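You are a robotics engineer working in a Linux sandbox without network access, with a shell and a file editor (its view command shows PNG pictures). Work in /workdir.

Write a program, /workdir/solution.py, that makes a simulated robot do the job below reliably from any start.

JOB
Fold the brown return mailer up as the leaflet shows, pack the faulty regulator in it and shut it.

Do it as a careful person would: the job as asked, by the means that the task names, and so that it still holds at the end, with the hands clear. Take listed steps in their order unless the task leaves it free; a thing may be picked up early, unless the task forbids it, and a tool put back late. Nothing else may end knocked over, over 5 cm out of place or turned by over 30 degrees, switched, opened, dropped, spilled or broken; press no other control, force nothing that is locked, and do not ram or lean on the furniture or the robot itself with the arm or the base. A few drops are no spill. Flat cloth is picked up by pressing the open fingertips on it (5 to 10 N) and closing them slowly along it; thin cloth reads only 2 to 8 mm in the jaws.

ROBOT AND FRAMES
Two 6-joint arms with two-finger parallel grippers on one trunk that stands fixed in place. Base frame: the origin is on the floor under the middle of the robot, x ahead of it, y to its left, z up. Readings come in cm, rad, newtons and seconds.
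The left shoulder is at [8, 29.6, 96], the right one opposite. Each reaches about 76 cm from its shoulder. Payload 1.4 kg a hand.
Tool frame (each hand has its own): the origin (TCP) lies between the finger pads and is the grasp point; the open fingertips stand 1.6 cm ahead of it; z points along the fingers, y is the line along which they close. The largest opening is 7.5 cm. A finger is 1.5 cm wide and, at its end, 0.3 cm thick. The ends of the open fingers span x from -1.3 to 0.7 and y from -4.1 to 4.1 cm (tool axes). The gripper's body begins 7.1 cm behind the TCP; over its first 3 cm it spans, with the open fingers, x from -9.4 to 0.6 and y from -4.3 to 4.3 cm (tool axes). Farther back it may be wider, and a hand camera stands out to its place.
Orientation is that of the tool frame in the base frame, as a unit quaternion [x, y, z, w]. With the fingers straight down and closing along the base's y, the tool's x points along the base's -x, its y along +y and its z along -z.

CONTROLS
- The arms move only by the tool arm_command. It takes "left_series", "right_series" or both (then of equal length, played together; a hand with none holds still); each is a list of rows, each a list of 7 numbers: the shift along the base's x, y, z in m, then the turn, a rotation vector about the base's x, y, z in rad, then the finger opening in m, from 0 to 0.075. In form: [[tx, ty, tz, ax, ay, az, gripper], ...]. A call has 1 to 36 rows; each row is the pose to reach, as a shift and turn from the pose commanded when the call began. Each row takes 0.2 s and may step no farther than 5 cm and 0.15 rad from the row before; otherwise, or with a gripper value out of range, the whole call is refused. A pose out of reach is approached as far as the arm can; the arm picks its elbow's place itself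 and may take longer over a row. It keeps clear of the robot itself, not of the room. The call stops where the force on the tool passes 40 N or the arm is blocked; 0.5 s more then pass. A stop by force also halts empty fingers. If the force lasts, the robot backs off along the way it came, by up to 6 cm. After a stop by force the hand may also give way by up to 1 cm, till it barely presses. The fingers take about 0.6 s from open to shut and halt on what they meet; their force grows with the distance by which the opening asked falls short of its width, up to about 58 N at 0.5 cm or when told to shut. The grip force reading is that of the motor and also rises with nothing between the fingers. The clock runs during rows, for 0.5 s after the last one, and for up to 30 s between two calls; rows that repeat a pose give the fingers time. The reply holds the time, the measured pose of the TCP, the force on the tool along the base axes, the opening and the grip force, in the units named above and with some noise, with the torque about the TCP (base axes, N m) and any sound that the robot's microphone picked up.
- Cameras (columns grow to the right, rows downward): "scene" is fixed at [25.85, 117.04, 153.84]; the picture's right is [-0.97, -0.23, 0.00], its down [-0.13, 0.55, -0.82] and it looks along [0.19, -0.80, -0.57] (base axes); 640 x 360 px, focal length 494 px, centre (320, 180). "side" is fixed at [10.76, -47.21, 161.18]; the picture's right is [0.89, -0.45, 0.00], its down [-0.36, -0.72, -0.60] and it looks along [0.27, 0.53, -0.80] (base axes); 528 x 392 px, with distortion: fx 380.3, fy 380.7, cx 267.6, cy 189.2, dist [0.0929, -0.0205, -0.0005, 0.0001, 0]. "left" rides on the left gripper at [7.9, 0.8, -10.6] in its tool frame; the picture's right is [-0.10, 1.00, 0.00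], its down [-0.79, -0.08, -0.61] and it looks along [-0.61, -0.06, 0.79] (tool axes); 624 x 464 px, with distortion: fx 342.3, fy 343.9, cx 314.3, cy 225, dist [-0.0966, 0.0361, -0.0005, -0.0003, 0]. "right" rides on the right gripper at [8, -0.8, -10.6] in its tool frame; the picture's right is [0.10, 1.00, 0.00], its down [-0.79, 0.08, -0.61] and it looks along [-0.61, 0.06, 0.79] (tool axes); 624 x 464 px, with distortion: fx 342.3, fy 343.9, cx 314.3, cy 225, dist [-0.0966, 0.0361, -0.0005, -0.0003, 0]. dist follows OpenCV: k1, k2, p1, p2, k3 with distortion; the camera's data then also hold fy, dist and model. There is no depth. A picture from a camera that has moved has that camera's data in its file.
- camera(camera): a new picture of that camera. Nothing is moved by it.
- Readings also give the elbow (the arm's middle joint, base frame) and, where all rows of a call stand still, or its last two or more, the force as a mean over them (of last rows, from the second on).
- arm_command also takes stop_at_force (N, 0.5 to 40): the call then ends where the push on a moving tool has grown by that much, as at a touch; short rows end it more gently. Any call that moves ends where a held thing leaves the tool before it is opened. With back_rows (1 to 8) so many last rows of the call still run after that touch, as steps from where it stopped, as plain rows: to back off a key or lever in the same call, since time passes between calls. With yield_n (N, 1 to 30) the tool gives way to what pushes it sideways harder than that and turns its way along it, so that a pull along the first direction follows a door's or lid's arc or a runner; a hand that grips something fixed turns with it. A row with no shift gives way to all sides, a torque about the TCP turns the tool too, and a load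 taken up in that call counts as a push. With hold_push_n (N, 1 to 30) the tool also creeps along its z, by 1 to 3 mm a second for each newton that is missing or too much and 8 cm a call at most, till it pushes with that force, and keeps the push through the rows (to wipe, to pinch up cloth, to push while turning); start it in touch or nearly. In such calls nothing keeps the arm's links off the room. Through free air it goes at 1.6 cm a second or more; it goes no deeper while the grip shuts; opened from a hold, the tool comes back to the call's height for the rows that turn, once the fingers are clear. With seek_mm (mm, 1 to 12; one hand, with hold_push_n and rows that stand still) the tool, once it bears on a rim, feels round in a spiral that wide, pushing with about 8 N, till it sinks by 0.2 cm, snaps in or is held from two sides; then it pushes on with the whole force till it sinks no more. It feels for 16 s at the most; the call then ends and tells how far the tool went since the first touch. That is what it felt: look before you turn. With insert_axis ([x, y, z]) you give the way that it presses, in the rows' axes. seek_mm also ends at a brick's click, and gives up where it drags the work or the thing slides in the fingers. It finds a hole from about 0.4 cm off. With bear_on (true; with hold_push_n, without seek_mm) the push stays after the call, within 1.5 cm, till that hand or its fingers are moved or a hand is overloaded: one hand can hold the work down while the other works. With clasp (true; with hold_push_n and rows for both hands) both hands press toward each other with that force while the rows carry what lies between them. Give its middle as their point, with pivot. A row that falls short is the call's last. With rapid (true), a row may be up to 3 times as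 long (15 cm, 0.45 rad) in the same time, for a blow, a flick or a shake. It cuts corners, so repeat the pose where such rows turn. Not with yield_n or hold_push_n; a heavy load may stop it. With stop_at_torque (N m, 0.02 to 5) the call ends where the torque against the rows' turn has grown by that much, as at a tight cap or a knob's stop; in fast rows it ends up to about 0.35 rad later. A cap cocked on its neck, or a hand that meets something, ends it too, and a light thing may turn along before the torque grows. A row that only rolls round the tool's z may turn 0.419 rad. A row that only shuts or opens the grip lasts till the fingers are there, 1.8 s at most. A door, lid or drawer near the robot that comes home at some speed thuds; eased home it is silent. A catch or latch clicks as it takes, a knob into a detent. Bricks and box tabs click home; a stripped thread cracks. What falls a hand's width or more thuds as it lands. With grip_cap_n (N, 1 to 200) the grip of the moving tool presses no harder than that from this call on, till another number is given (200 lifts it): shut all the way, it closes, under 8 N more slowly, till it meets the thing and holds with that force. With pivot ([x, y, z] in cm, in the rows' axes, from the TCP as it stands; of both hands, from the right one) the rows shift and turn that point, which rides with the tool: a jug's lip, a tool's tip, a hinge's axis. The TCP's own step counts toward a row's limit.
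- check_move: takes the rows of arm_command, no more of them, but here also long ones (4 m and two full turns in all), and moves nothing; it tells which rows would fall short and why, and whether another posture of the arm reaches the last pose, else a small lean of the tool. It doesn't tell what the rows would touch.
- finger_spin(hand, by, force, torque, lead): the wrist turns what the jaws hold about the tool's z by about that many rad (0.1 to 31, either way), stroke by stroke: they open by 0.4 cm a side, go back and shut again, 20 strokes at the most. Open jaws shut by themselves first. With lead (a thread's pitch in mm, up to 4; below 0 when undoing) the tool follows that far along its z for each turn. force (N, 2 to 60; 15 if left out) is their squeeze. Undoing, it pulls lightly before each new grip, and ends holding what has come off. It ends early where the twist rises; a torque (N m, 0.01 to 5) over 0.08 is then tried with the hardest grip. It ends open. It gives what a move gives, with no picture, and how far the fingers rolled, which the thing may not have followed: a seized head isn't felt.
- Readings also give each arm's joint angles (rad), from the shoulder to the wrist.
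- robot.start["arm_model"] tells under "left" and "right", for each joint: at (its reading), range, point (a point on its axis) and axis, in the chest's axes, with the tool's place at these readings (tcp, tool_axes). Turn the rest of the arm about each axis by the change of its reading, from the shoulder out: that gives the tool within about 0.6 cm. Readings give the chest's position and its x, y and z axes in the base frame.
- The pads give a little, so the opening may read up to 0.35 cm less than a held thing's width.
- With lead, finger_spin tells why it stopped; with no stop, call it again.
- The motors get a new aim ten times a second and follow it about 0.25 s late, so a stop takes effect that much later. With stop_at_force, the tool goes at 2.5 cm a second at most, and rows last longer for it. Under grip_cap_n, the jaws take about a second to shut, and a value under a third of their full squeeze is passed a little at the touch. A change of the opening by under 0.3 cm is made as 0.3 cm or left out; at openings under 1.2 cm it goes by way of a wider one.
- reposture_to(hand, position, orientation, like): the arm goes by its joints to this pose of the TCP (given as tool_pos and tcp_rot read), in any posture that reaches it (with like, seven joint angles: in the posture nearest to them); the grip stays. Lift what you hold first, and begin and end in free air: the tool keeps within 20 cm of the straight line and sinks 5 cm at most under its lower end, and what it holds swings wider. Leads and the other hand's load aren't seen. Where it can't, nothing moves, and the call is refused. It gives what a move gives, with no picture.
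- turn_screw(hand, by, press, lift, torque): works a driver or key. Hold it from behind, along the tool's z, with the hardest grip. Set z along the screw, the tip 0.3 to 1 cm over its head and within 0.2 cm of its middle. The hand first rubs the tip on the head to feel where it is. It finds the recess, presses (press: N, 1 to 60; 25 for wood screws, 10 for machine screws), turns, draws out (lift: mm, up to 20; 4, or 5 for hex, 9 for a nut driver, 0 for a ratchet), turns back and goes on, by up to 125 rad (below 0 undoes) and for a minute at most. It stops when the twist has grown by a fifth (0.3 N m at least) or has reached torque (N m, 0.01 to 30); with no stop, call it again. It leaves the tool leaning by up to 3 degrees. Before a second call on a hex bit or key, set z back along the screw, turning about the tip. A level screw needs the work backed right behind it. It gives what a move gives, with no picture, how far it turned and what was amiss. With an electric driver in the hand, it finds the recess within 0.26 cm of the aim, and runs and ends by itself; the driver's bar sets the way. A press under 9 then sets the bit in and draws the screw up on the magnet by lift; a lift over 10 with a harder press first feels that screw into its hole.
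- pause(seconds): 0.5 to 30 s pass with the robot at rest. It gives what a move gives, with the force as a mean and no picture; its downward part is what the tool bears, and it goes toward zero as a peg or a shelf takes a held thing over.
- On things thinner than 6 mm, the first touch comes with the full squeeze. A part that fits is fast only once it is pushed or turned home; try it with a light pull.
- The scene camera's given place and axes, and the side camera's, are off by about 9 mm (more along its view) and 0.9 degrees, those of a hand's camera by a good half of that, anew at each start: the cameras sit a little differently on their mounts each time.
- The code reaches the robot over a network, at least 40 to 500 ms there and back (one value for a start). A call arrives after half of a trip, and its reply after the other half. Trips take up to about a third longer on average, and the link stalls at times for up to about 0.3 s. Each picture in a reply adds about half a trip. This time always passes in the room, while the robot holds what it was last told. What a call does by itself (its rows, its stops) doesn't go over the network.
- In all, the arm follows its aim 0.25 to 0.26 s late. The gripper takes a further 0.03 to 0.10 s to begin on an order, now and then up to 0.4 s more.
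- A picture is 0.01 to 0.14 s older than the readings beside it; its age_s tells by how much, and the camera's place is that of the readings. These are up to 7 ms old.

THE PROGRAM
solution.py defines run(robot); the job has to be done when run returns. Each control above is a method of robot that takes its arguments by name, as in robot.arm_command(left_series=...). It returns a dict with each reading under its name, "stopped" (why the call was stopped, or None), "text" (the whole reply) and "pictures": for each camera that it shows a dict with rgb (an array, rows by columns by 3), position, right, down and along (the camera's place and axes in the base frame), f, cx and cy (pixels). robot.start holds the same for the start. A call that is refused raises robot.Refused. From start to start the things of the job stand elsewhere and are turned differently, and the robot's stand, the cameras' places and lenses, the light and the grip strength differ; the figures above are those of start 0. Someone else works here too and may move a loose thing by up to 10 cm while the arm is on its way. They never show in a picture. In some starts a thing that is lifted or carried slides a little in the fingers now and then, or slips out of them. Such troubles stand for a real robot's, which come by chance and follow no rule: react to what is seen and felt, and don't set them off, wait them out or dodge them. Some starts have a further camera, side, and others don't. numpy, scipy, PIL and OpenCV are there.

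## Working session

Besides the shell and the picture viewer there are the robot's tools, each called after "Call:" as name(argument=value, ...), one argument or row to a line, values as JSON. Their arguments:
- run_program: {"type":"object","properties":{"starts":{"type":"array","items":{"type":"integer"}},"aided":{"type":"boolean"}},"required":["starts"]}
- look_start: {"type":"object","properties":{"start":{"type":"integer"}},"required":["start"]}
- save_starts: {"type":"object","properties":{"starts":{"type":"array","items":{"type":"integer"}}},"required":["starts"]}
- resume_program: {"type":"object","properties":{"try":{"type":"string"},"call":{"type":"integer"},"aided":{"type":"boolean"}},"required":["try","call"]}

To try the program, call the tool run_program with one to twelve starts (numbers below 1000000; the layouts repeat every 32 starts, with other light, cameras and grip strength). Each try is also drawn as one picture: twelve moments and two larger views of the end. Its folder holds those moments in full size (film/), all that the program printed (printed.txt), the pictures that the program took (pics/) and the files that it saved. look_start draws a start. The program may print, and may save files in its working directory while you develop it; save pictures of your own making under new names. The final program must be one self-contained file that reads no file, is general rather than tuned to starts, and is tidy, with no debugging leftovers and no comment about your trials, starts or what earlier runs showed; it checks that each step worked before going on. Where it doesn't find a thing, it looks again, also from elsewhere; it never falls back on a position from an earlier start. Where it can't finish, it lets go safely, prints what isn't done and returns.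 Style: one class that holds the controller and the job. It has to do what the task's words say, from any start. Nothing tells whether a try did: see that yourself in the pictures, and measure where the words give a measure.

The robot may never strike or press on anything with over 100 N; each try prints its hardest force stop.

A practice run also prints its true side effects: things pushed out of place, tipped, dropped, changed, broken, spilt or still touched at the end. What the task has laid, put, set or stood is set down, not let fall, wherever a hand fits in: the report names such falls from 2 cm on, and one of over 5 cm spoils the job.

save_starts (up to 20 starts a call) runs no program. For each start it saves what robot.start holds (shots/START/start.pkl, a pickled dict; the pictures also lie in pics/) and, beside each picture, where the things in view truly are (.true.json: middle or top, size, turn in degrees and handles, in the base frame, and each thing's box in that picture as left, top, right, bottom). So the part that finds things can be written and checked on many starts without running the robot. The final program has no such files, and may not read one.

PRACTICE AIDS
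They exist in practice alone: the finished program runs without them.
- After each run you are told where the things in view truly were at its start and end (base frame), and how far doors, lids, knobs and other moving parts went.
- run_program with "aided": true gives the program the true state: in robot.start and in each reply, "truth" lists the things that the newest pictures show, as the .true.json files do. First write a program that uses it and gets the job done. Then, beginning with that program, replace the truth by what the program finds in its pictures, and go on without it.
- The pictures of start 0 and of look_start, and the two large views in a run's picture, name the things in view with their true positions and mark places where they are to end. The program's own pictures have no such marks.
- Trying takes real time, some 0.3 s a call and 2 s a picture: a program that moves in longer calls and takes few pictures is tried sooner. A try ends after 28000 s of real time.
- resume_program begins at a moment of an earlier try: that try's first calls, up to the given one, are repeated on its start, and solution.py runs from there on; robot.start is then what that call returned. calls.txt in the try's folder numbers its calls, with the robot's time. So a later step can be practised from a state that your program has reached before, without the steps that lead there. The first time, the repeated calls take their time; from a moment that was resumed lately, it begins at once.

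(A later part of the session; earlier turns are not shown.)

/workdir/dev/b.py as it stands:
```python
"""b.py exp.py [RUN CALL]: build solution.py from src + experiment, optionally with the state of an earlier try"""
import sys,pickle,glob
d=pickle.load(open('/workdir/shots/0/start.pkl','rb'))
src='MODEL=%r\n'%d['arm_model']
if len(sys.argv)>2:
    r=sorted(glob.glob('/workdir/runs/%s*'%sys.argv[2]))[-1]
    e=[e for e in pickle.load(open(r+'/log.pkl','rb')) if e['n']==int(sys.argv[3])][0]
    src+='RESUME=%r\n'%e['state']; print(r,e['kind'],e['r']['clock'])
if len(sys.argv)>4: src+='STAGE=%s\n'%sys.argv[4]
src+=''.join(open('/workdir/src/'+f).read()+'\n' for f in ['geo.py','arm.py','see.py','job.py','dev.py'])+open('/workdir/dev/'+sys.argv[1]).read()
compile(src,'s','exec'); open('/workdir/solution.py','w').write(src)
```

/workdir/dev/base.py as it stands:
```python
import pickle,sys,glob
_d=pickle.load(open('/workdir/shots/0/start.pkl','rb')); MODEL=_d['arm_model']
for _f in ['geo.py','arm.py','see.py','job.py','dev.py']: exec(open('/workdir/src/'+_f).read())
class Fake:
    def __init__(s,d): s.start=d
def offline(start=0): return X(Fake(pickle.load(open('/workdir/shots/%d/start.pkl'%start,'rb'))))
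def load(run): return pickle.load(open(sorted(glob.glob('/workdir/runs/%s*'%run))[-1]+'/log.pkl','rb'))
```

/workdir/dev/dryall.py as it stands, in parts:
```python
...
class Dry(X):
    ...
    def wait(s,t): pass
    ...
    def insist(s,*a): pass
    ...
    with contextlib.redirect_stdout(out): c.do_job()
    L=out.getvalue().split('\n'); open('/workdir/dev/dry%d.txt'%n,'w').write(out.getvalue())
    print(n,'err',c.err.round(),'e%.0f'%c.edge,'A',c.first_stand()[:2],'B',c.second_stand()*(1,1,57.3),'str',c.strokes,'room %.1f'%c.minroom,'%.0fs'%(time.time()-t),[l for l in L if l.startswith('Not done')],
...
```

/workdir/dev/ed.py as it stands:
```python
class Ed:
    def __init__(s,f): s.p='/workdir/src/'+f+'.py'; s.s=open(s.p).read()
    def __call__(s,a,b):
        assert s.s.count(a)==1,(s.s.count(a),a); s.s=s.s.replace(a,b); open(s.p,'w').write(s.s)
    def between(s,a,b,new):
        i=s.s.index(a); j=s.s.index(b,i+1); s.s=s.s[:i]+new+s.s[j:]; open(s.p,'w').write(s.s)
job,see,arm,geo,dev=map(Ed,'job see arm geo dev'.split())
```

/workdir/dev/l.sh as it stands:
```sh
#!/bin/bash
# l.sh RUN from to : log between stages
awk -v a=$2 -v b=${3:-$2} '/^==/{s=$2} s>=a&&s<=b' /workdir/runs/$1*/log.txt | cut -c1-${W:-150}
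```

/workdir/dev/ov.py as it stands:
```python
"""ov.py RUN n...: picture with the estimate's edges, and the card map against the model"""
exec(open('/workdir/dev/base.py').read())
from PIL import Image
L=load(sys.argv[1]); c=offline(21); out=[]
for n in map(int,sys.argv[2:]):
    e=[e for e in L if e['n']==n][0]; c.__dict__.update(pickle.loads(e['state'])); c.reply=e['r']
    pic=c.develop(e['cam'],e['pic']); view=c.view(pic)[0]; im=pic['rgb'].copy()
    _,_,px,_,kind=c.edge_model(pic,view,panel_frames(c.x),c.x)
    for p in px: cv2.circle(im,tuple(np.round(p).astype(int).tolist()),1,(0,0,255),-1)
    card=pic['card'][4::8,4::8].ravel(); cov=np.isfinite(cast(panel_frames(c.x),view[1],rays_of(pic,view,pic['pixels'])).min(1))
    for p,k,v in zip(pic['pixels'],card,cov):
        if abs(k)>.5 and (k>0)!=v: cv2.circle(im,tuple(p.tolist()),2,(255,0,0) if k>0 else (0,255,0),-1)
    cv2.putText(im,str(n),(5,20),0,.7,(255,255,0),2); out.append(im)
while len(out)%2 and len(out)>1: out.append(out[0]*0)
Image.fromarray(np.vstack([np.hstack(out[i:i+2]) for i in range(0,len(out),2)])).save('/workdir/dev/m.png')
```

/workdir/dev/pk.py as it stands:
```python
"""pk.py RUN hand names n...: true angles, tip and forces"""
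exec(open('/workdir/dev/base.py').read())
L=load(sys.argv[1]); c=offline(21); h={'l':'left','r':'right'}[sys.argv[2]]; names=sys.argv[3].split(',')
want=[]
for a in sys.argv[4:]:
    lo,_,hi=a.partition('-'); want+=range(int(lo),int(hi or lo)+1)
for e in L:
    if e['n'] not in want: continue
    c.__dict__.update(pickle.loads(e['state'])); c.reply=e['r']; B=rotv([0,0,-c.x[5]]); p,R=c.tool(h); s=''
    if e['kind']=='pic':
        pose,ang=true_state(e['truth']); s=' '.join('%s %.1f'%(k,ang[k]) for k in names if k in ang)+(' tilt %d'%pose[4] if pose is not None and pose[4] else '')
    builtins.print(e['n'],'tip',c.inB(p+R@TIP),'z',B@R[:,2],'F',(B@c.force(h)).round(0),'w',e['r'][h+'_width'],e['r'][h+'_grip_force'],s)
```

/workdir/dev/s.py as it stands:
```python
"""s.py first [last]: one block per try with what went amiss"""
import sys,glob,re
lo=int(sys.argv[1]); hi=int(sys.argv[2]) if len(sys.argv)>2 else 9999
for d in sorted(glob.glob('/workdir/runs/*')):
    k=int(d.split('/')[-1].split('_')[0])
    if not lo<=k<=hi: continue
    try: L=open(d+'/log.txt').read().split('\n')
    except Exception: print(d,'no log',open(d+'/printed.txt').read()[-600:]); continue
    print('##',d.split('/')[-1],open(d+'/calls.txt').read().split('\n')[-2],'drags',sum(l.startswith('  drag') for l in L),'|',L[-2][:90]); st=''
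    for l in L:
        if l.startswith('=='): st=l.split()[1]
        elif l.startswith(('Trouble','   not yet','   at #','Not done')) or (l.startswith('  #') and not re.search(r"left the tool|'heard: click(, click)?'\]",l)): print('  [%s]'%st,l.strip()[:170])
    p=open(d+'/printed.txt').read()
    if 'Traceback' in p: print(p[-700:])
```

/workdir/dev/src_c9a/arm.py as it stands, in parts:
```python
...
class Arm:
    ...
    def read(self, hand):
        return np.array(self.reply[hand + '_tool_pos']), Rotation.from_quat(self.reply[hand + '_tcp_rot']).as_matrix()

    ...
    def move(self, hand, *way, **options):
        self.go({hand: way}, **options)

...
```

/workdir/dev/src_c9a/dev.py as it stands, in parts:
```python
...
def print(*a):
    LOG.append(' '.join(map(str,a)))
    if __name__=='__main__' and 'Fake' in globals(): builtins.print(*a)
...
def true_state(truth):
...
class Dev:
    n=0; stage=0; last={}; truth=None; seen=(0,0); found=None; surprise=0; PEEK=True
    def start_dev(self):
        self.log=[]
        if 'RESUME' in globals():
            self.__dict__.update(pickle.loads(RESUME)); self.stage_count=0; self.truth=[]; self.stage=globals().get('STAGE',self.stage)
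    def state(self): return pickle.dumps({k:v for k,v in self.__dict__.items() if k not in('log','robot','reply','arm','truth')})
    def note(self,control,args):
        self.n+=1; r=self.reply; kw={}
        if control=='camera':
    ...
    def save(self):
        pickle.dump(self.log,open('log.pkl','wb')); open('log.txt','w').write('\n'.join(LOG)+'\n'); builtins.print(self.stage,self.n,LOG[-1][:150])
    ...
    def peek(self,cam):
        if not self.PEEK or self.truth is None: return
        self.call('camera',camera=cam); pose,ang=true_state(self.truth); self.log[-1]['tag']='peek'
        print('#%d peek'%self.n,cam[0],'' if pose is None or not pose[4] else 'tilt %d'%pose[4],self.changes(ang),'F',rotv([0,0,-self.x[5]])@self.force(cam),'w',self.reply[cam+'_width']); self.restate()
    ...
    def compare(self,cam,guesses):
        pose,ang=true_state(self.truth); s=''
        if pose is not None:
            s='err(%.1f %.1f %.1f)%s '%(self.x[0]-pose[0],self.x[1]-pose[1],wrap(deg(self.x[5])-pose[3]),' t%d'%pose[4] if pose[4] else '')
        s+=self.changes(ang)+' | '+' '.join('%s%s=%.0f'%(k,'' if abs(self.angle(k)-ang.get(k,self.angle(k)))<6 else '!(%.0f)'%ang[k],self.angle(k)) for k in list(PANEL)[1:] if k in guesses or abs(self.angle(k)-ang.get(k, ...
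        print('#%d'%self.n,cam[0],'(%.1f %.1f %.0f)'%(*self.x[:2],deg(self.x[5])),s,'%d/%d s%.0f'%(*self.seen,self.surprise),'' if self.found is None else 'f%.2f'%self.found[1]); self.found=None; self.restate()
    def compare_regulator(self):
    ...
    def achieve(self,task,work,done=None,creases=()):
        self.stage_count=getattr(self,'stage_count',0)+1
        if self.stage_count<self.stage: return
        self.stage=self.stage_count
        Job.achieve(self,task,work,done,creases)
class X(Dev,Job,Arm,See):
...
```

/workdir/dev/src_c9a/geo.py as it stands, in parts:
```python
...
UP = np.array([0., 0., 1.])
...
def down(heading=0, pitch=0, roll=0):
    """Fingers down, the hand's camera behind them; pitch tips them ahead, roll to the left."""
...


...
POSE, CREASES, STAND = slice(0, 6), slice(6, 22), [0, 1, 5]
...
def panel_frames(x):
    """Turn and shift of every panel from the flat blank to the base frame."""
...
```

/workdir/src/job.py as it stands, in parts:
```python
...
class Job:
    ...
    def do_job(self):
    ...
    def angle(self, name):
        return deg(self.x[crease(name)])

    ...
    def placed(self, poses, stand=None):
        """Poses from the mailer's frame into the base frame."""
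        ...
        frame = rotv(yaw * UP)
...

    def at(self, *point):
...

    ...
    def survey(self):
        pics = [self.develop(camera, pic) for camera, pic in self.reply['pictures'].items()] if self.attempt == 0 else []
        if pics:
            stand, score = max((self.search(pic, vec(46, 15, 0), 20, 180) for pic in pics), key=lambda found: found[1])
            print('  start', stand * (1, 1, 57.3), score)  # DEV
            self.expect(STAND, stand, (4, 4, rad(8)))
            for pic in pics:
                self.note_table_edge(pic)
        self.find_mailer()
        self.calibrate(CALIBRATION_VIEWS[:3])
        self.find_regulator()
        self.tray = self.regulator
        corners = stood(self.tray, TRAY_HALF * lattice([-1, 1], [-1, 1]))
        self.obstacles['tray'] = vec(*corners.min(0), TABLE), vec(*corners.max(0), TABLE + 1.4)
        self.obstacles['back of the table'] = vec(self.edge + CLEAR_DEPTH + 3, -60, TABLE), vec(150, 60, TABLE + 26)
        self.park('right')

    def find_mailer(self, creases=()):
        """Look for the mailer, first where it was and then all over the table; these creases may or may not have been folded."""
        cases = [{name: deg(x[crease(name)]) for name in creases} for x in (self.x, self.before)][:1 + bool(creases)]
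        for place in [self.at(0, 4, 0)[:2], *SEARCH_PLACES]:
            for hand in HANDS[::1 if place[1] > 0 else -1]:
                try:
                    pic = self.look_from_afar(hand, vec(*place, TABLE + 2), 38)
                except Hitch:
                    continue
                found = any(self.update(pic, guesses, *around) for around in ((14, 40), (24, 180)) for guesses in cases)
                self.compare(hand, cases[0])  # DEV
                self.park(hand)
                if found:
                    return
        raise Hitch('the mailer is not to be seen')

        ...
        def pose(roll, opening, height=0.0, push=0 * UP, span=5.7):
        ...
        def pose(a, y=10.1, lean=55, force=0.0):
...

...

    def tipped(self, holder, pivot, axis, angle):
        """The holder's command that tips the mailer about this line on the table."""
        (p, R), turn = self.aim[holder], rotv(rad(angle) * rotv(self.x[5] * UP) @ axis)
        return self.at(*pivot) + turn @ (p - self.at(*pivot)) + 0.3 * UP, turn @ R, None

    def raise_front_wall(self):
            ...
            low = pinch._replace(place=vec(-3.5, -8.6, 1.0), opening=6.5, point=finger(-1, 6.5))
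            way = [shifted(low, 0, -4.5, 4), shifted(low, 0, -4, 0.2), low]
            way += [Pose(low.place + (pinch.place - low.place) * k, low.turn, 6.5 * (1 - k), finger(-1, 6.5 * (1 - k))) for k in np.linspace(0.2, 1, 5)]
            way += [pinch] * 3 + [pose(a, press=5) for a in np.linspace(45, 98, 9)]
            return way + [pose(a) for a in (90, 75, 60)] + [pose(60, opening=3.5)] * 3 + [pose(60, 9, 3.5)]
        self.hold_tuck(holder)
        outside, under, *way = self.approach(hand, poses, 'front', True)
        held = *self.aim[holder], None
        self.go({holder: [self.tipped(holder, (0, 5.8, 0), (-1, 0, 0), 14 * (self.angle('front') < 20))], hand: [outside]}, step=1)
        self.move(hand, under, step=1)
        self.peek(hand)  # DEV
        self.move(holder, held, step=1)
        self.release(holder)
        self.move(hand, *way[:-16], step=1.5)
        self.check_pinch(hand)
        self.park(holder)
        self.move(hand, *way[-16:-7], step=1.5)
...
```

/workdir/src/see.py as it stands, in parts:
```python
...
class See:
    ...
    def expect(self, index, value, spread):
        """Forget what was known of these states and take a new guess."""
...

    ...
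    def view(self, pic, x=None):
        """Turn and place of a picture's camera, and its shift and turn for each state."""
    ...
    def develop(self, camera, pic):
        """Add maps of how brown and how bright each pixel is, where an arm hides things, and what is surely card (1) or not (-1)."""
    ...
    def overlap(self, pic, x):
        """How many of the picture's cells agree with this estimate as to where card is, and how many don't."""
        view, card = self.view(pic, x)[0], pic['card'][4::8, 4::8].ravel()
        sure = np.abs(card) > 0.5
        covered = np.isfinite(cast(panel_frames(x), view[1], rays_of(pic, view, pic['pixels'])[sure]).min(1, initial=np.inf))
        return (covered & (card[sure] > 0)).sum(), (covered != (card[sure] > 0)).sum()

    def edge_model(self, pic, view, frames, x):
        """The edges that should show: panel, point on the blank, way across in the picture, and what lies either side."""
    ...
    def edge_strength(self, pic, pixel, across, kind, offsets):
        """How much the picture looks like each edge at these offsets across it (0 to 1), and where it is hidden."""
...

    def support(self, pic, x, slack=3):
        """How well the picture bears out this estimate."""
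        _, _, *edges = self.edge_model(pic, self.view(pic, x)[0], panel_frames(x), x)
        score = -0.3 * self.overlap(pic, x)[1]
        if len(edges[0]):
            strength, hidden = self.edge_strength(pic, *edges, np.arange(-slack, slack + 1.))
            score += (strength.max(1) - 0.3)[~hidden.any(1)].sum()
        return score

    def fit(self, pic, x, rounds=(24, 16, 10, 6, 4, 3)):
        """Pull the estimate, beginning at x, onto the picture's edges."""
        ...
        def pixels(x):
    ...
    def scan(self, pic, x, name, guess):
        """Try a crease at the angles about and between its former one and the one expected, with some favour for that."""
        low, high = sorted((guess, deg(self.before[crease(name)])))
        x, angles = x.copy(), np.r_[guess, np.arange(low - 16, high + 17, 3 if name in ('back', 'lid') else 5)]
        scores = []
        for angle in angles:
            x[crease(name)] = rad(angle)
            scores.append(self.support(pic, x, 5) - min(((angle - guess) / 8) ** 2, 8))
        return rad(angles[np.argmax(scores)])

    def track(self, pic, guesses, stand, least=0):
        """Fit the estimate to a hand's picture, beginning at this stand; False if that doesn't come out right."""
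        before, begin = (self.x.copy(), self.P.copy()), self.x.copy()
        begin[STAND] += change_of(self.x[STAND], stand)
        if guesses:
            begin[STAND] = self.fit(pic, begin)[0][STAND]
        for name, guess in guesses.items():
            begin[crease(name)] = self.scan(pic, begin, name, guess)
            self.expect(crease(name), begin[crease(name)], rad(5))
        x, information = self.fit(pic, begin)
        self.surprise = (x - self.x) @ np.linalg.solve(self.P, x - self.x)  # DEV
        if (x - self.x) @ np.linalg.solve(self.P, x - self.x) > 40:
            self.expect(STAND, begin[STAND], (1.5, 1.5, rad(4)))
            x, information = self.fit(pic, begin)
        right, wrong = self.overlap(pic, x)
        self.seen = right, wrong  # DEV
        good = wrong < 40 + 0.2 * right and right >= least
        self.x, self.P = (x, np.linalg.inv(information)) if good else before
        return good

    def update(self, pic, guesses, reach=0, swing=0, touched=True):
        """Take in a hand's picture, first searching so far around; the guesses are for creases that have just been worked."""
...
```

```bash
cd /workdir; cat > /tmp/a.py <<'E'
exec(open('/workdir/dev/base.py').read())
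c=offline(21); rng=np.random.default_rng(0); R=[]
def share(pic,x):
    _,_,*edges=c.edge_model(pic,c.view(pic,x)[0],panel_frames(x),x)
    if not len(edges[0]): return 0,0
    st,hid=c.edge_strength(pic,*edges,np.arange(-2,2.1,1.)); ok=~hid.any(1)
    return (st.max(1)>.3)[ok].sum(),ok.sum()
for run in ('064_start7','062','063_start3','063_start10'):
    L=load(run)
    for e in [e for e in L if e['kind']=='pic' and e['tag']!='peek' and e['stack'][0] in('look','look_from_afar','picture') and 'find_regulator' not in e['stack'] and 'pack' not in e['stack'][:2]][::2]:
        c.__dict__.update(pickle.loads(e['state'])); c.reply=e['r']; pic=c.develop(e['cam'],e['pic']); pose,ang=true_state(e['truth'])
        err=9 if pose is None else np.hypot(*(c.x[:2]-pose[:2])); aerr=max([abs(c.angle(k)-v) for k,v in ang.items() if k[:3] not in('top','inn')]+[0])
        g=share(pic,c.x); o=c.overlap(pic,c.x)
        a=rng.uniform(0,6.3); d=rng.uniform(3,8); c.x=c.x.copy(); x0=c.x.copy(); c.x[:2]+=d*np.r_[np.cos(a),np.sin(a)]; c.x[5]+=rng.normal(0,.1); c.expect(STAND,None,(1.5,1.5,.07))
        x=c.fit(pic,c.x)[0]; R.append((int(run[:3]),e['n'],err,aerr,*g,*o,np.hypot(*(x[:2]-x0[:2])),*share(pic,x),*c.overlap(pic,x)))
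R=np.array(R); np.save('/tmp/R.npy',R)
good=R[(R[:,2]<2)&(R[:,3]<12)]; bad=R[R[:,8]>1.5]
builtins.print(len(good),'good share pct',np.percentile(good[:,4]/np.maximum(good[:,5],1),[0,2,5,10,50,90]),'n',np.percentile(good[:,5],[0,5,50]))
builtins.print(len(bad),'bad share pct',np.percentile(bad[:,9]/np.maximum(bad[:,10],1),[10,50,90,95,98,100]))
builtins.print('good rejected by overlap',good[good[:,7]>=40+.2*good[:,6]][:,[0,1,4,5,6,7]])
builtins.print('bad accepted by overlap',bad[bad[:,12]<40+.2*bad[:,11]][:,[0,1,8,9,10,11,12]])
builtins.print('bad high share',bad[bad[:,9]/np.maximum(bad[:,10],1)>.55][:,[0,1,8,9,10,11,12]])
E
time python3 /tmp/a.py
```

```text
97 good share pct [0.54 0.72 0.78 0.81 0.95 0.99] n [ 46. 104. 251.]
86 bad share pct [0.07 0.17 0.36 0.39 0.53 0.76]
good rejected by overlap [[ 64. 227.  73. 134. 614. 474.]
 [ 64. 248. 139. 196. 375. 152.]
 [ 64. 304. 144. 201. 655. 295.]]
bad accepted by overlap [[  64.     51.      5.3    60.    259.   1505.    134.  ]
 [  64.    133.      6.92  134.    446.    486.    124.  ]
 [  64.    161.      3.18  183.    337.    441.     98.  ]
 [  64.    279.      5.6    67.    189.    766.    151.  ]
 [  62.    103.      5.52  117.    323.    502.    102.  ]
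 [  62.    112.      1.64   81.    200.    618.     43.  ]
 [  62.    292.      3.74   62.    293.    709.    152.  ]
 [  62.    324.      3.63    7.     19.    233.     55.  ]
 [  63.     18.      2.22   96.    340.   1302.    173.  ]
 [  63.     83.      5.54   37.    209.   1074.    207.  ]
 [  63.     91.      4.98   39.    182.   1317.    104.  ]
 [  63.     96.      4.67   44.    301.   1279.    267.  ]
 [  63.    100.      5.36   41.    257.   1225.    239.  ]
 [  63.    119.      3.63    7.     55.   1051.    117.  ]
 [  63.    132.      2.41  107.    141.    646.     40.  ]
 [  63.    198.      7.35   20.    155.    476.     95.  ]
 [  63.    206.      5.89   34.    132.    450.     92.  ]
 [  63.     18.      1.89   97.    246.   1553.    114.  ]
 [  63.     47.      7.15   40.    198.   1386.    259.  ]
 [  63.     56.      4.7    51.    399.   1437.    272.  ]
 [  63.    170.      7.01   11.     57.      0.     39.  ]]
bad high share [[ 63.   132.     2.41 107.   141.   646.    40.  ]]
real	0m17.185s
user	0m25.965s
sys	0m0.360s
```

```bash
cd /workdir; python3 - <<'E'
exec(open('/workdir/dev/ed.py').read())
see("sure = np.abs(card) > 0.5","sure = (card > 0.5) | (card < -0.95)")
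see("""    def support(self, pic, x, slack=3):
        \"\"\"How well the picture bears out this estimate.\"\"\"
        _, _, *edges = self.edge_model(pic, self.view(pic, x)[0], panel_frames(x), x)
        score = -0.3 * self.overlap(pic, x)[1]
        if len(edges[0]):
            strength, hidden = self.edge_strength(pic, *edges, np.arange(-slack, slack + 1.))
            score += (strength.max(1) - 0.3)[~hidden.any(1)].sum()
        return score
""","""    def edges_found(self, pic, x, slack):
        \"\"\"For each point of an edge that should show, how strongly it does so within this many pixels.\"\"\"
        _, _, *edges = self.edge_model(pic, self.view(pic, x)[0], panel_frames(x), x)
        if not len(edges[0]):
            return np.zeros(0)
        strength, hidden = self.edge_strength(pic, *edges, np.arange(-slack, slack + 1.))
        return strength.max(1)[~hidden.any(1)]
""")
see("scores.append(self.support(pic, x, 5) - min(((angle - guess) / 8) ** 2, 8))",
    "support = (self.edges_found(pic, x, 5) - 0.3).sum() - 0.3 * self.overlap(pic, x)[1]\n            scores.append(support - min(((angle - guess) / 8) ** 2, 8))")
see("""        right, wrong = self.overlap(pic, x)
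        self.seen = right, wrong  # DEV
        good = wrong < 40 + 0.2 * right and right >= least
""","""        (right, wrong), edges = self.overlap(pic, x), self.edges_found(pic, x, 2)
        share = ((edges > 0.3).sum() + 5) / (len(edges) + 7)
        self.seen = right, wrong, 100 * share, len(edges)  # DEV
        good = share > (0.42 if wrong < 40 + 0.2 * right else 0.53) and right >= least and wrong < 80 + right
""")
dev("seen=(0,0)","seen=(0,0,0,0)")
dev("'%d/%d s%.0f'%(*self.seen,self.surprise)","'%d/%d %d%%%d s%.0f'%(*(self.seen+(0,0))[:4],self.surprise)")
job("""    def tipped(self, holder, pivot, axis, angle):""","""    def tipped(self, holder, pivot, axis, angle, lift=0.3):""")
job("turn @ (p - self.at(*pivot)) + 0.3 * UP, turn @ R, None","turn @ (p - self.at(*pivot)) + lift * UP, turn @ R, None")
job("self.tipped(holder, (0, 5.8, 0), (-1, 0, 0), 14 * (self.angle('front') < 20))","self.tipped(holder, (0, 5.8, 0), (-1, 0, 0), (26 + 2 * self.attempt) * (self.angle('front') < 20), 0.6)")
dev("if self.stage_count<self.stage: return","if self.stage_count<self.stage: return\n        if self.stage_count>globals().get('LAST',99): raise SystemExit")
E
cat > dev/full.py <<'E'
def run(robot):
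    c=X(robot)
    try: c.do_job()
    except SystemExit: pass
    finally: c.save()
E
sed -i "s/^if len(sys.argv)>4.*/&\nif len(sys.argv)>5: src+='LAST=%s\\\\n'%sys.argv[5]/" dev/b.py; cat dev/b.py | tail -4; python3 dev/b.py full.py 064_start21 73 6
```

```text
if len(sys.argv)>4: src+='STAGE=%s\n'%sys.argv[4]
if len(sys.argv)>5: src+='LAST=%s\n'%sys.argv[5]
src+=''.join(open('/workdir/src/'+f).read()+'\n' for f in ['geo.py','arm.py','see.py','job.py','dev.py'])+open('/workdir/dev/'+sys.argv[1]).read()
compile(src,'s','exec'); open('/workdir/solution.py','w').write(src)
/workdir/runs/064_start21 pic 169.0
```

Call:
resume_program(
  try="064_start21",
  call=73,
  aided=true,
)

```text
start 21: the program ran to its end; ended at 891 s after 274 calls; force stops 0; side effects: none; picture: runs/065_start21/film.png
truly, at the start (base frame, cm): brown return mailer middle [44.0, 16.5, 74.1], turned -2.0 degrees; faulty regulator middle [47.3, -27.8, 76.0], turned 5.0 degrees; brown return mailer inside top [44.0, 16.9, 74.3], turned -2.0 degrees; brown return mailer left front ear middle [32.3, 8.6, 74.1], turned to -0.0 degrees (shut 90.0, open 0.0); brown return mailer front wall middle [43.8, 8.2, 74.1], turned to 0.0 degrees (shut 90.0, open 0.0); brown return mailer left lid wing middle [34.3, 33.3, 74.1], turned to 0.0 degrees (shut 90.0, open 0.0); regulator tray middle [46.9, -27.8, 74.7], turned 5.0 degrees; brown return mailer left outer wall middle [32.0, 16.8, 74.1], turned to -0.0 degrees (shut 90.0, open 0.0); brown return mailer left wall top middle [29.0, 16.9, 74.1], turned to 0.0 degrees (shut 90.0, open 0.0); brown return mailer tuck flap middle [44.6, 40.7, 74.1], turned to -0.0 degrees (shut 90.0, open 0.0); brown return mailer left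 inner wall middle [26.1, 17.0, 74.1], turned to 0.0 degrees (shut 90.0, open 0.0); brown return mailer left back ear middle [32.8, 25.0, 74.1], turned to 0.0 degrees (shut 90.0, open 0.0); brown return mailer right front ear middle [55.2, 8.0, 74.1], turned to -0.0 degrees (shut 90.0, open 0.0); brown return mailer lid middle [44.4, 32.9, 74.1], turned to -0.0 degrees (shut 90.0, open 0.0); brown return mailer back wall middle [44.2, 24.8, 74.1], turned to -0.0 degrees (shut 90.0, open 0.0); brown return mailer right outer wall middle [56.0, 16.2, 74.1], turned to -0.0 degrees (shut 90.0, open 0.0)
truly, at the end (base frame, cm): brown return mailer middle [43.5, 9.2, 74.1], turned -90.0 degrees; brown return mailer inside top [43.9, 9.2, 74.3], turned -90.0 degrees; regulator tray middle [46.9, -27.8, 74.7], turned 5.0 degrees; brown return mailer left wall top middle [43.5, 18.3, 79.5], turned to 90.2 degrees (shut 90.0, open 0.0); brown return mailer left front ear middle [40.3, 18.2, 76.7], turned to 89.5 degrees (shut 90.0, open 0.0); brown return mailer left outer wall middle [43.5, 18.6, 76.8], turned to 89.5 degrees (shut 90.0, open 0.0); brown return mailer left inner wall middle [43.5, 17.9, 76.8], turned to 89.1 degrees (shut 90.0, open 0.0); brown return mailer left lid wing middle [43.5, 17.1, 77.3], turned to 100.5 degrees (shut 90.0, open 0.0); brown return mailer left back ear middle [46.6, 18.3, 76.6], turned to 89.5 degrees (shut 90.0, open 0.0); brown return mailer front wall middle [37.8, 9.2, 76.8], turned to 89.1 degrees (shut 90.0, open 0.0); brown return mailer tuck flap middle [38.2, 9.2, 76.7], turned to 88.5 degrees (shut 90.0, open 0.0); brown return mailer lid middle [43.6, 9.2, 79.2], turned to 91.0 degrees (shut 90.0, open 0.0)
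truly, parts that move: brown return mailer left front ear turns from 90 (shut) to 0 (open) degrees: -0 at the start, -0 to 161.9 on the way, 89.5 at the end; brown return mailer front wall turns from 90 (shut) to 0 (open) degrees: 0 at the start, 0 to 91.4 on the way, 89.1 at the end; brown return mailer left lid wing turns from 90 (shut) to 0 (open) degrees: 0 at the start, 0 to 169 on the way, 100.5 at the end; brown return mailer left outer wall turns from 90 (shut) to 0 (open) degrees: -0 at the start, -0 to 90.5 on the way, 89.5 at the end; brown return mailer left wall top turns from 90 (shut) to 0 (open) degrees: 0 at the start, 0 to 99 on the way, 90.2 at the end; brown return mailer tuck flap turns from 90 (shut) to 0 (open) degrees: -0 at the start, -0 to 113.4 on the way, 88.5 at the end; brown return mailer left inner wall turns from 90 (shut) to 0 (open) degrees: 0 at the start, 0 to 110.8 on the way, 89.1 at the end; brown return mailer left back ear turns from 90 (shut) to 0 (open) degrees: 0 at the start, -49.4 to 152.6 on the way, 89.5 at the end
19 347 The regulator is packed and the mailer is shut.
```

```bash
cd /workdir; python3 dev/s.py 65; dev/l.sh 065 6 21 | grep "peek\|^==\|heard\|reg"
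```

```text
## 065_start21 347 891.2 s arm_command drags 0 | The regulator is packed and the mailer is shut.
  [18] not yet folding the crease "wingL" [67]
  [18] not yet folding the crease "wingL" [67]
  [18] not yet folding the crease "wingL" [66]
== 6 folding the crease "front" 73
#81 peek r tilt 9 back 78 F [-2.16 -2.76  3.5 ] w 6.49
#88 peek r  front 90 back 86 F [-2.93 -1.34 12.4 ] w 0.44
== 7 folding the crease "frontearR" 90
#103 peek r  frontearR 155 F [ 0.58  1.54 -1.8 ] w 0.0
== 8 folding the crease "backearR" 105
#110 peek r  back 77 backearR 150 F [ 1.01 -1.73  2.6 ] w 0.0
== 9 folding the crease "frontearL" 112
#126 peek l  frontearL 162 F [-1.06  2.66 -1.8 ] w 0.0
== 10 folding the crease "backearL" 128
#133 peek l  back 74 backearL 153 F [-1.17 -1.34  0.3 ] w 0.0
== 11 rolling in a side wall 135
#157 peek r  outerR 89 topR 98 innerR 39 F [ 1.13 -0.81  3.6 ] w 3.71
#159 peek r  topR 74 innerR 106 frontearR 90 F [-4.17  3.62  5.2 ] w 0.86
#161 peek r tilt 1 topR 79 innerR 101 F [-5.23  6.14 -1.  ] w 0.94
  #162 ['heard: click, click']
#163 peek r   F [ 1.32 -3.95 16.4 ] w 0.94
#169 peek r  topR 94 innerR 86 F [-0.93 -2.22 19.4 ] w 0.0
== 12 rolling in a side wall 170
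#187 peek l  outerL 90 topL 99 innerL 40 frontearL 93 F [-1.54 -0.47  4.  ] w 3.67
#189 peek l  topL 69 innerL 111 frontearL 90 F [1.12 0.21 8.2 ] w 0.88
#191 peek l tilt 1  F [ 2.08  3.24 -1.9 ] w 0.91
  #192 ['heard: click, click']
#193 peek l  topL 83 innerL 98 F [-1.   -2.33 12.7 ] w 0.94
#199 peek l  topL 92 innerL 89 F [-0.73 -2.34 20.2 ] w 0.0
== 13 packing the regulator 200
#207 reg [  46.7   -26.89 -172.82] [1.24 2.03] ([47.3, -27.8, 76.0], 5.0, 0)
#213 peek r   F [ 1.47 -0.41  1.  ] w 5.05
#219 reg [41.38  9.74 78.89] [1.31 2.07] ([42.0, 9.5, 75.9], 79.0, 0)
== 14 folding the crease "tuck" 219
#234 peek r  tuck 113 F [ 1.63 -1.86  6.5 ] w 3.19
== 15 folding the crease "wingR" 236
== 16 folding the crease "wingR" 241
#249 peek r  wingR 120 F [0.11 1.9  2.7 ] w 3.31
#252 peek r  wingR 156 F [2.14 1.17 1.3 ] w 2.15
== 17 folding the crease "wingL" 255
== 18 folding the crease "wingL" 269
#277 peek l  lid 4 wingL 108 F [-10.11   4.2   -2.2 ] w 3.34
#280 peek l  lid 1 wingL 112 F [-10.56   1.83  -1.3 ] w 2.21
#291 peek l  wingL 107 F [-13.19   4.44  -1.7 ] w 3.34
#294 peek l  wingL 111 F [-13.3    0.04   2.5 ] w 1.93
#305 peek l  wingL 107 F [-12.94   2.96  -1.8 ] w 3.34
#308 peek l  lid -6 wingL 112 F [-14.94  -1.8    6.3 ] w 1.78
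#318 peek l  wingL 127 F [ 0.63 -3.41  2.2 ] w 3.29
#321 peek l  lid 1 wingL 169 F [-5.05 -2.29  1.9 ] w 1.58
== 19 folding the crease "lid" 324
#335 peek l  lid 63 tuck 106 F [2.18 1.49 2.7 ] w 3.52
#337 peek l  lid 72 tuck 103 F [-1.77 -1.21  5.5 ] w 3.85
#340 peek l  lid 91 tuck 88 F [-0.67 -1.37 10.5 ] w 5.0
The regulator is packed and the mailer is shut.
```

```bash
cd /workdir; python3 dev/pk.py 065 l back,lid,wingL 271-277 280 288-291 315-318; python3 dev/pk.py 065 r back,lid,wingR 245-249;  python3 dev/ov.py 065 277 249
```

```text
271 tip [-16.25   5.49  12.27] z [ 0.92  0.17 -0.35] F [ 3. -3.  1.] w 3.41 0.2 back 89.3 lid 1.1 wingL 32.8
272 tip [-7.14  4.27 10.15] z [ 0.91  0.18 -0.36] F [-9.  4. -3.] w 3.32 1.1 
273 tip [-7.    4.29 10.39] z [ 0.91  0.19 -0.37] F [-9.  5. -2.] w 3.32 0.9 
274 tip [-6.91  4.2  10.5 ] z [ 0.91  0.19 -0.37] F [-8.  6. -3.] w 3.34 1.1 
275 tip [-6.89  4.1  10.47] z [ 0.91  0.2  -0.37] F [-10.   5.  -2.] w 3.34 1.9 
276 tip [-6.85  4.07 10.5 ] z [ 0.91  0.2  -0.38] F [-10.   4.  -2.] w 3.34 1.7 
277 tip [-6.85  4.07 10.5 ] z [ 0.91  0.2  -0.38] F [-10.   4.  -2.] w 3.34 1.7 lid 4.0 wingL 107.7
280 tip [-6.4   5.54  9.94] z [ 0.9   0.21 -0.39] F [-11.   2.  -1.] w 2.21 1.5 lid 1.0 wingL 111.9
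288 tip [-7.11  4.16 10.35] z [ 0.89  0.21 -0.41] F [-15.   6.  -2.] w 3.34 1.8 
289 tip [-7.06  4.14 10.26] z [ 0.89  0.21 -0.41] F [-15.   5.  -2.] w 3.34 2.0 
290 tip [-7.03  4.12 10.26] z [ 0.89  0.21 -0.41] F [-13.   4.  -2.] w 3.34 2.4 
291 tip [-7.03  4.12 10.26] z [ 0.89  0.21 -0.41] F [-13.   4.  -2.] w 3.34 2.4 lid 2.2 wingL 107.4
315 tip [-6.63  4.15 10.72] z [ 0.93  0.15 -0.34] F [-0. -5.  0.] w 3.29 0.8 
316 tip [-6.69  4.26 10.69] z [ 0.93  0.15 -0.33] F [ 0. -3.  1.] w 3.29 1.0 
317 tip [-6.7   4.26 10.7 ] z [ 0.93  0.15 -0.33] F [ 1. -3.  2.] w 3.29 0.4 
318 tip [-6.7   4.26 10.7 ] z [ 0.93  0.15 -0.33] F [ 1. -3.  2.] w 3.29 0.4 lid 0.6 wingL 126.9
245 tip [ 6.58  4.03 10.6 ] z [-0.93  0.16 -0.33] F [2. 1. 1.] w 3.31 1.1 
246 tip [ 6.61  4.02 10.51] z [-0.93  0.16 -0.33] F [1. 0. 4.] w 3.31 1.1 
247 tip [ 6.73  3.96 10.47] z [-0.93  0.16 -0.33] F [-0.  2.  1.] w 3.31 0.8 
248 tip [ 6.73  3.95 10.45] z [-0.93  0.16 -0.33] F [0. 2. 3.] w 3.31 0.7 
249 tip [ 6.73  3.95 10.45] z [-0.93  0.16 -0.33] F [0. 2. 3.] w 3.31 0.7 lid 1.3 wingR 120.5
```

View /workdir/dev/m.png

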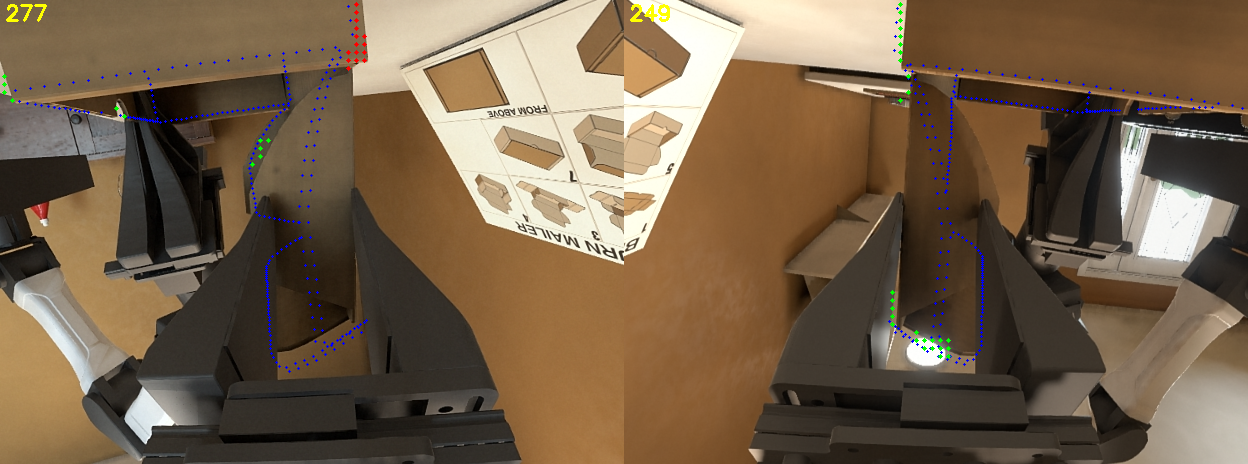

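```bash
cd /workdir; python3 - <<'E'
exec(open('/workdir/dev/ed.py').read())
job("turn = down(90 + s * 80, 70)","turn = down(90 + s * 90, 70)")
job("""            way += [pose(a, 0, np.interp(a, [45, 90, 105], [2, 0.7, 0]), np.interp(a - rest, [0, 35], [2, 7]))
                    for a in np.r_[np.linspace(min(rest, 100), 120, 14), np.linspace(124, peak, 10)]]
""","""            way += [pose(a, 0, np.interp(a, [45, 90, 105, 135], [2, 1.2, 1.1, 0]), np.interp(a - rest, [0, 35], [2, 6]))
                    for a in np.linspace(rest, peak, 24)]
""")
job("""        self.move(hand, *way[:-14])
        self.insist(hand, *self.placed([pose(120)]))
        self.wait(3)
        self.peek(hand)  # DEV
        self.move(hand, *way[-14:-4])
""","""        self.move(hand, *way[:-4])
""")
job("np.interp(a, [90, 120], [11.2, 11.8]), 16.0","np.interp(a, [95, 125], [11.1, 11.7]), 16.0")
E
sed -i "s/L=out.getvalue().split/out.write('\\\\n'.join(LOG)); LOG.clear(); L=out.getvalue().split/" dev/dryall.py; python3 dev/dryall.py 21 8 15 23 12; python3 dev/b.py full.py
```

```text
21 err [0. 0. 2.] e22 A [39.5 15. ] B [ 42.    11.   -84.01] str 1 room 2.1 20s [] 
8 err [1. 2. 0.] e38 A [47.5 15. ] B [ 45.    11.   -87.91] str 2 room 7.6 18s [] 
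15 err [1. 2. 0.] e32 A [43. 20.] B [ 41.17  16.   -82.92] str 5 room 6.1 19s [] 
23 err [0. 1. 1.] e32 A [43. 17.] B [ 42.    11.   -84.01] str 3 room 0.6 18s [] packr:4/0.18/-1.9
12 err [2. 2. 0.] e34 A [43.5 15. ] B [ 42.    11.   -84.01] str 4 room 0.7 21s [] 
```

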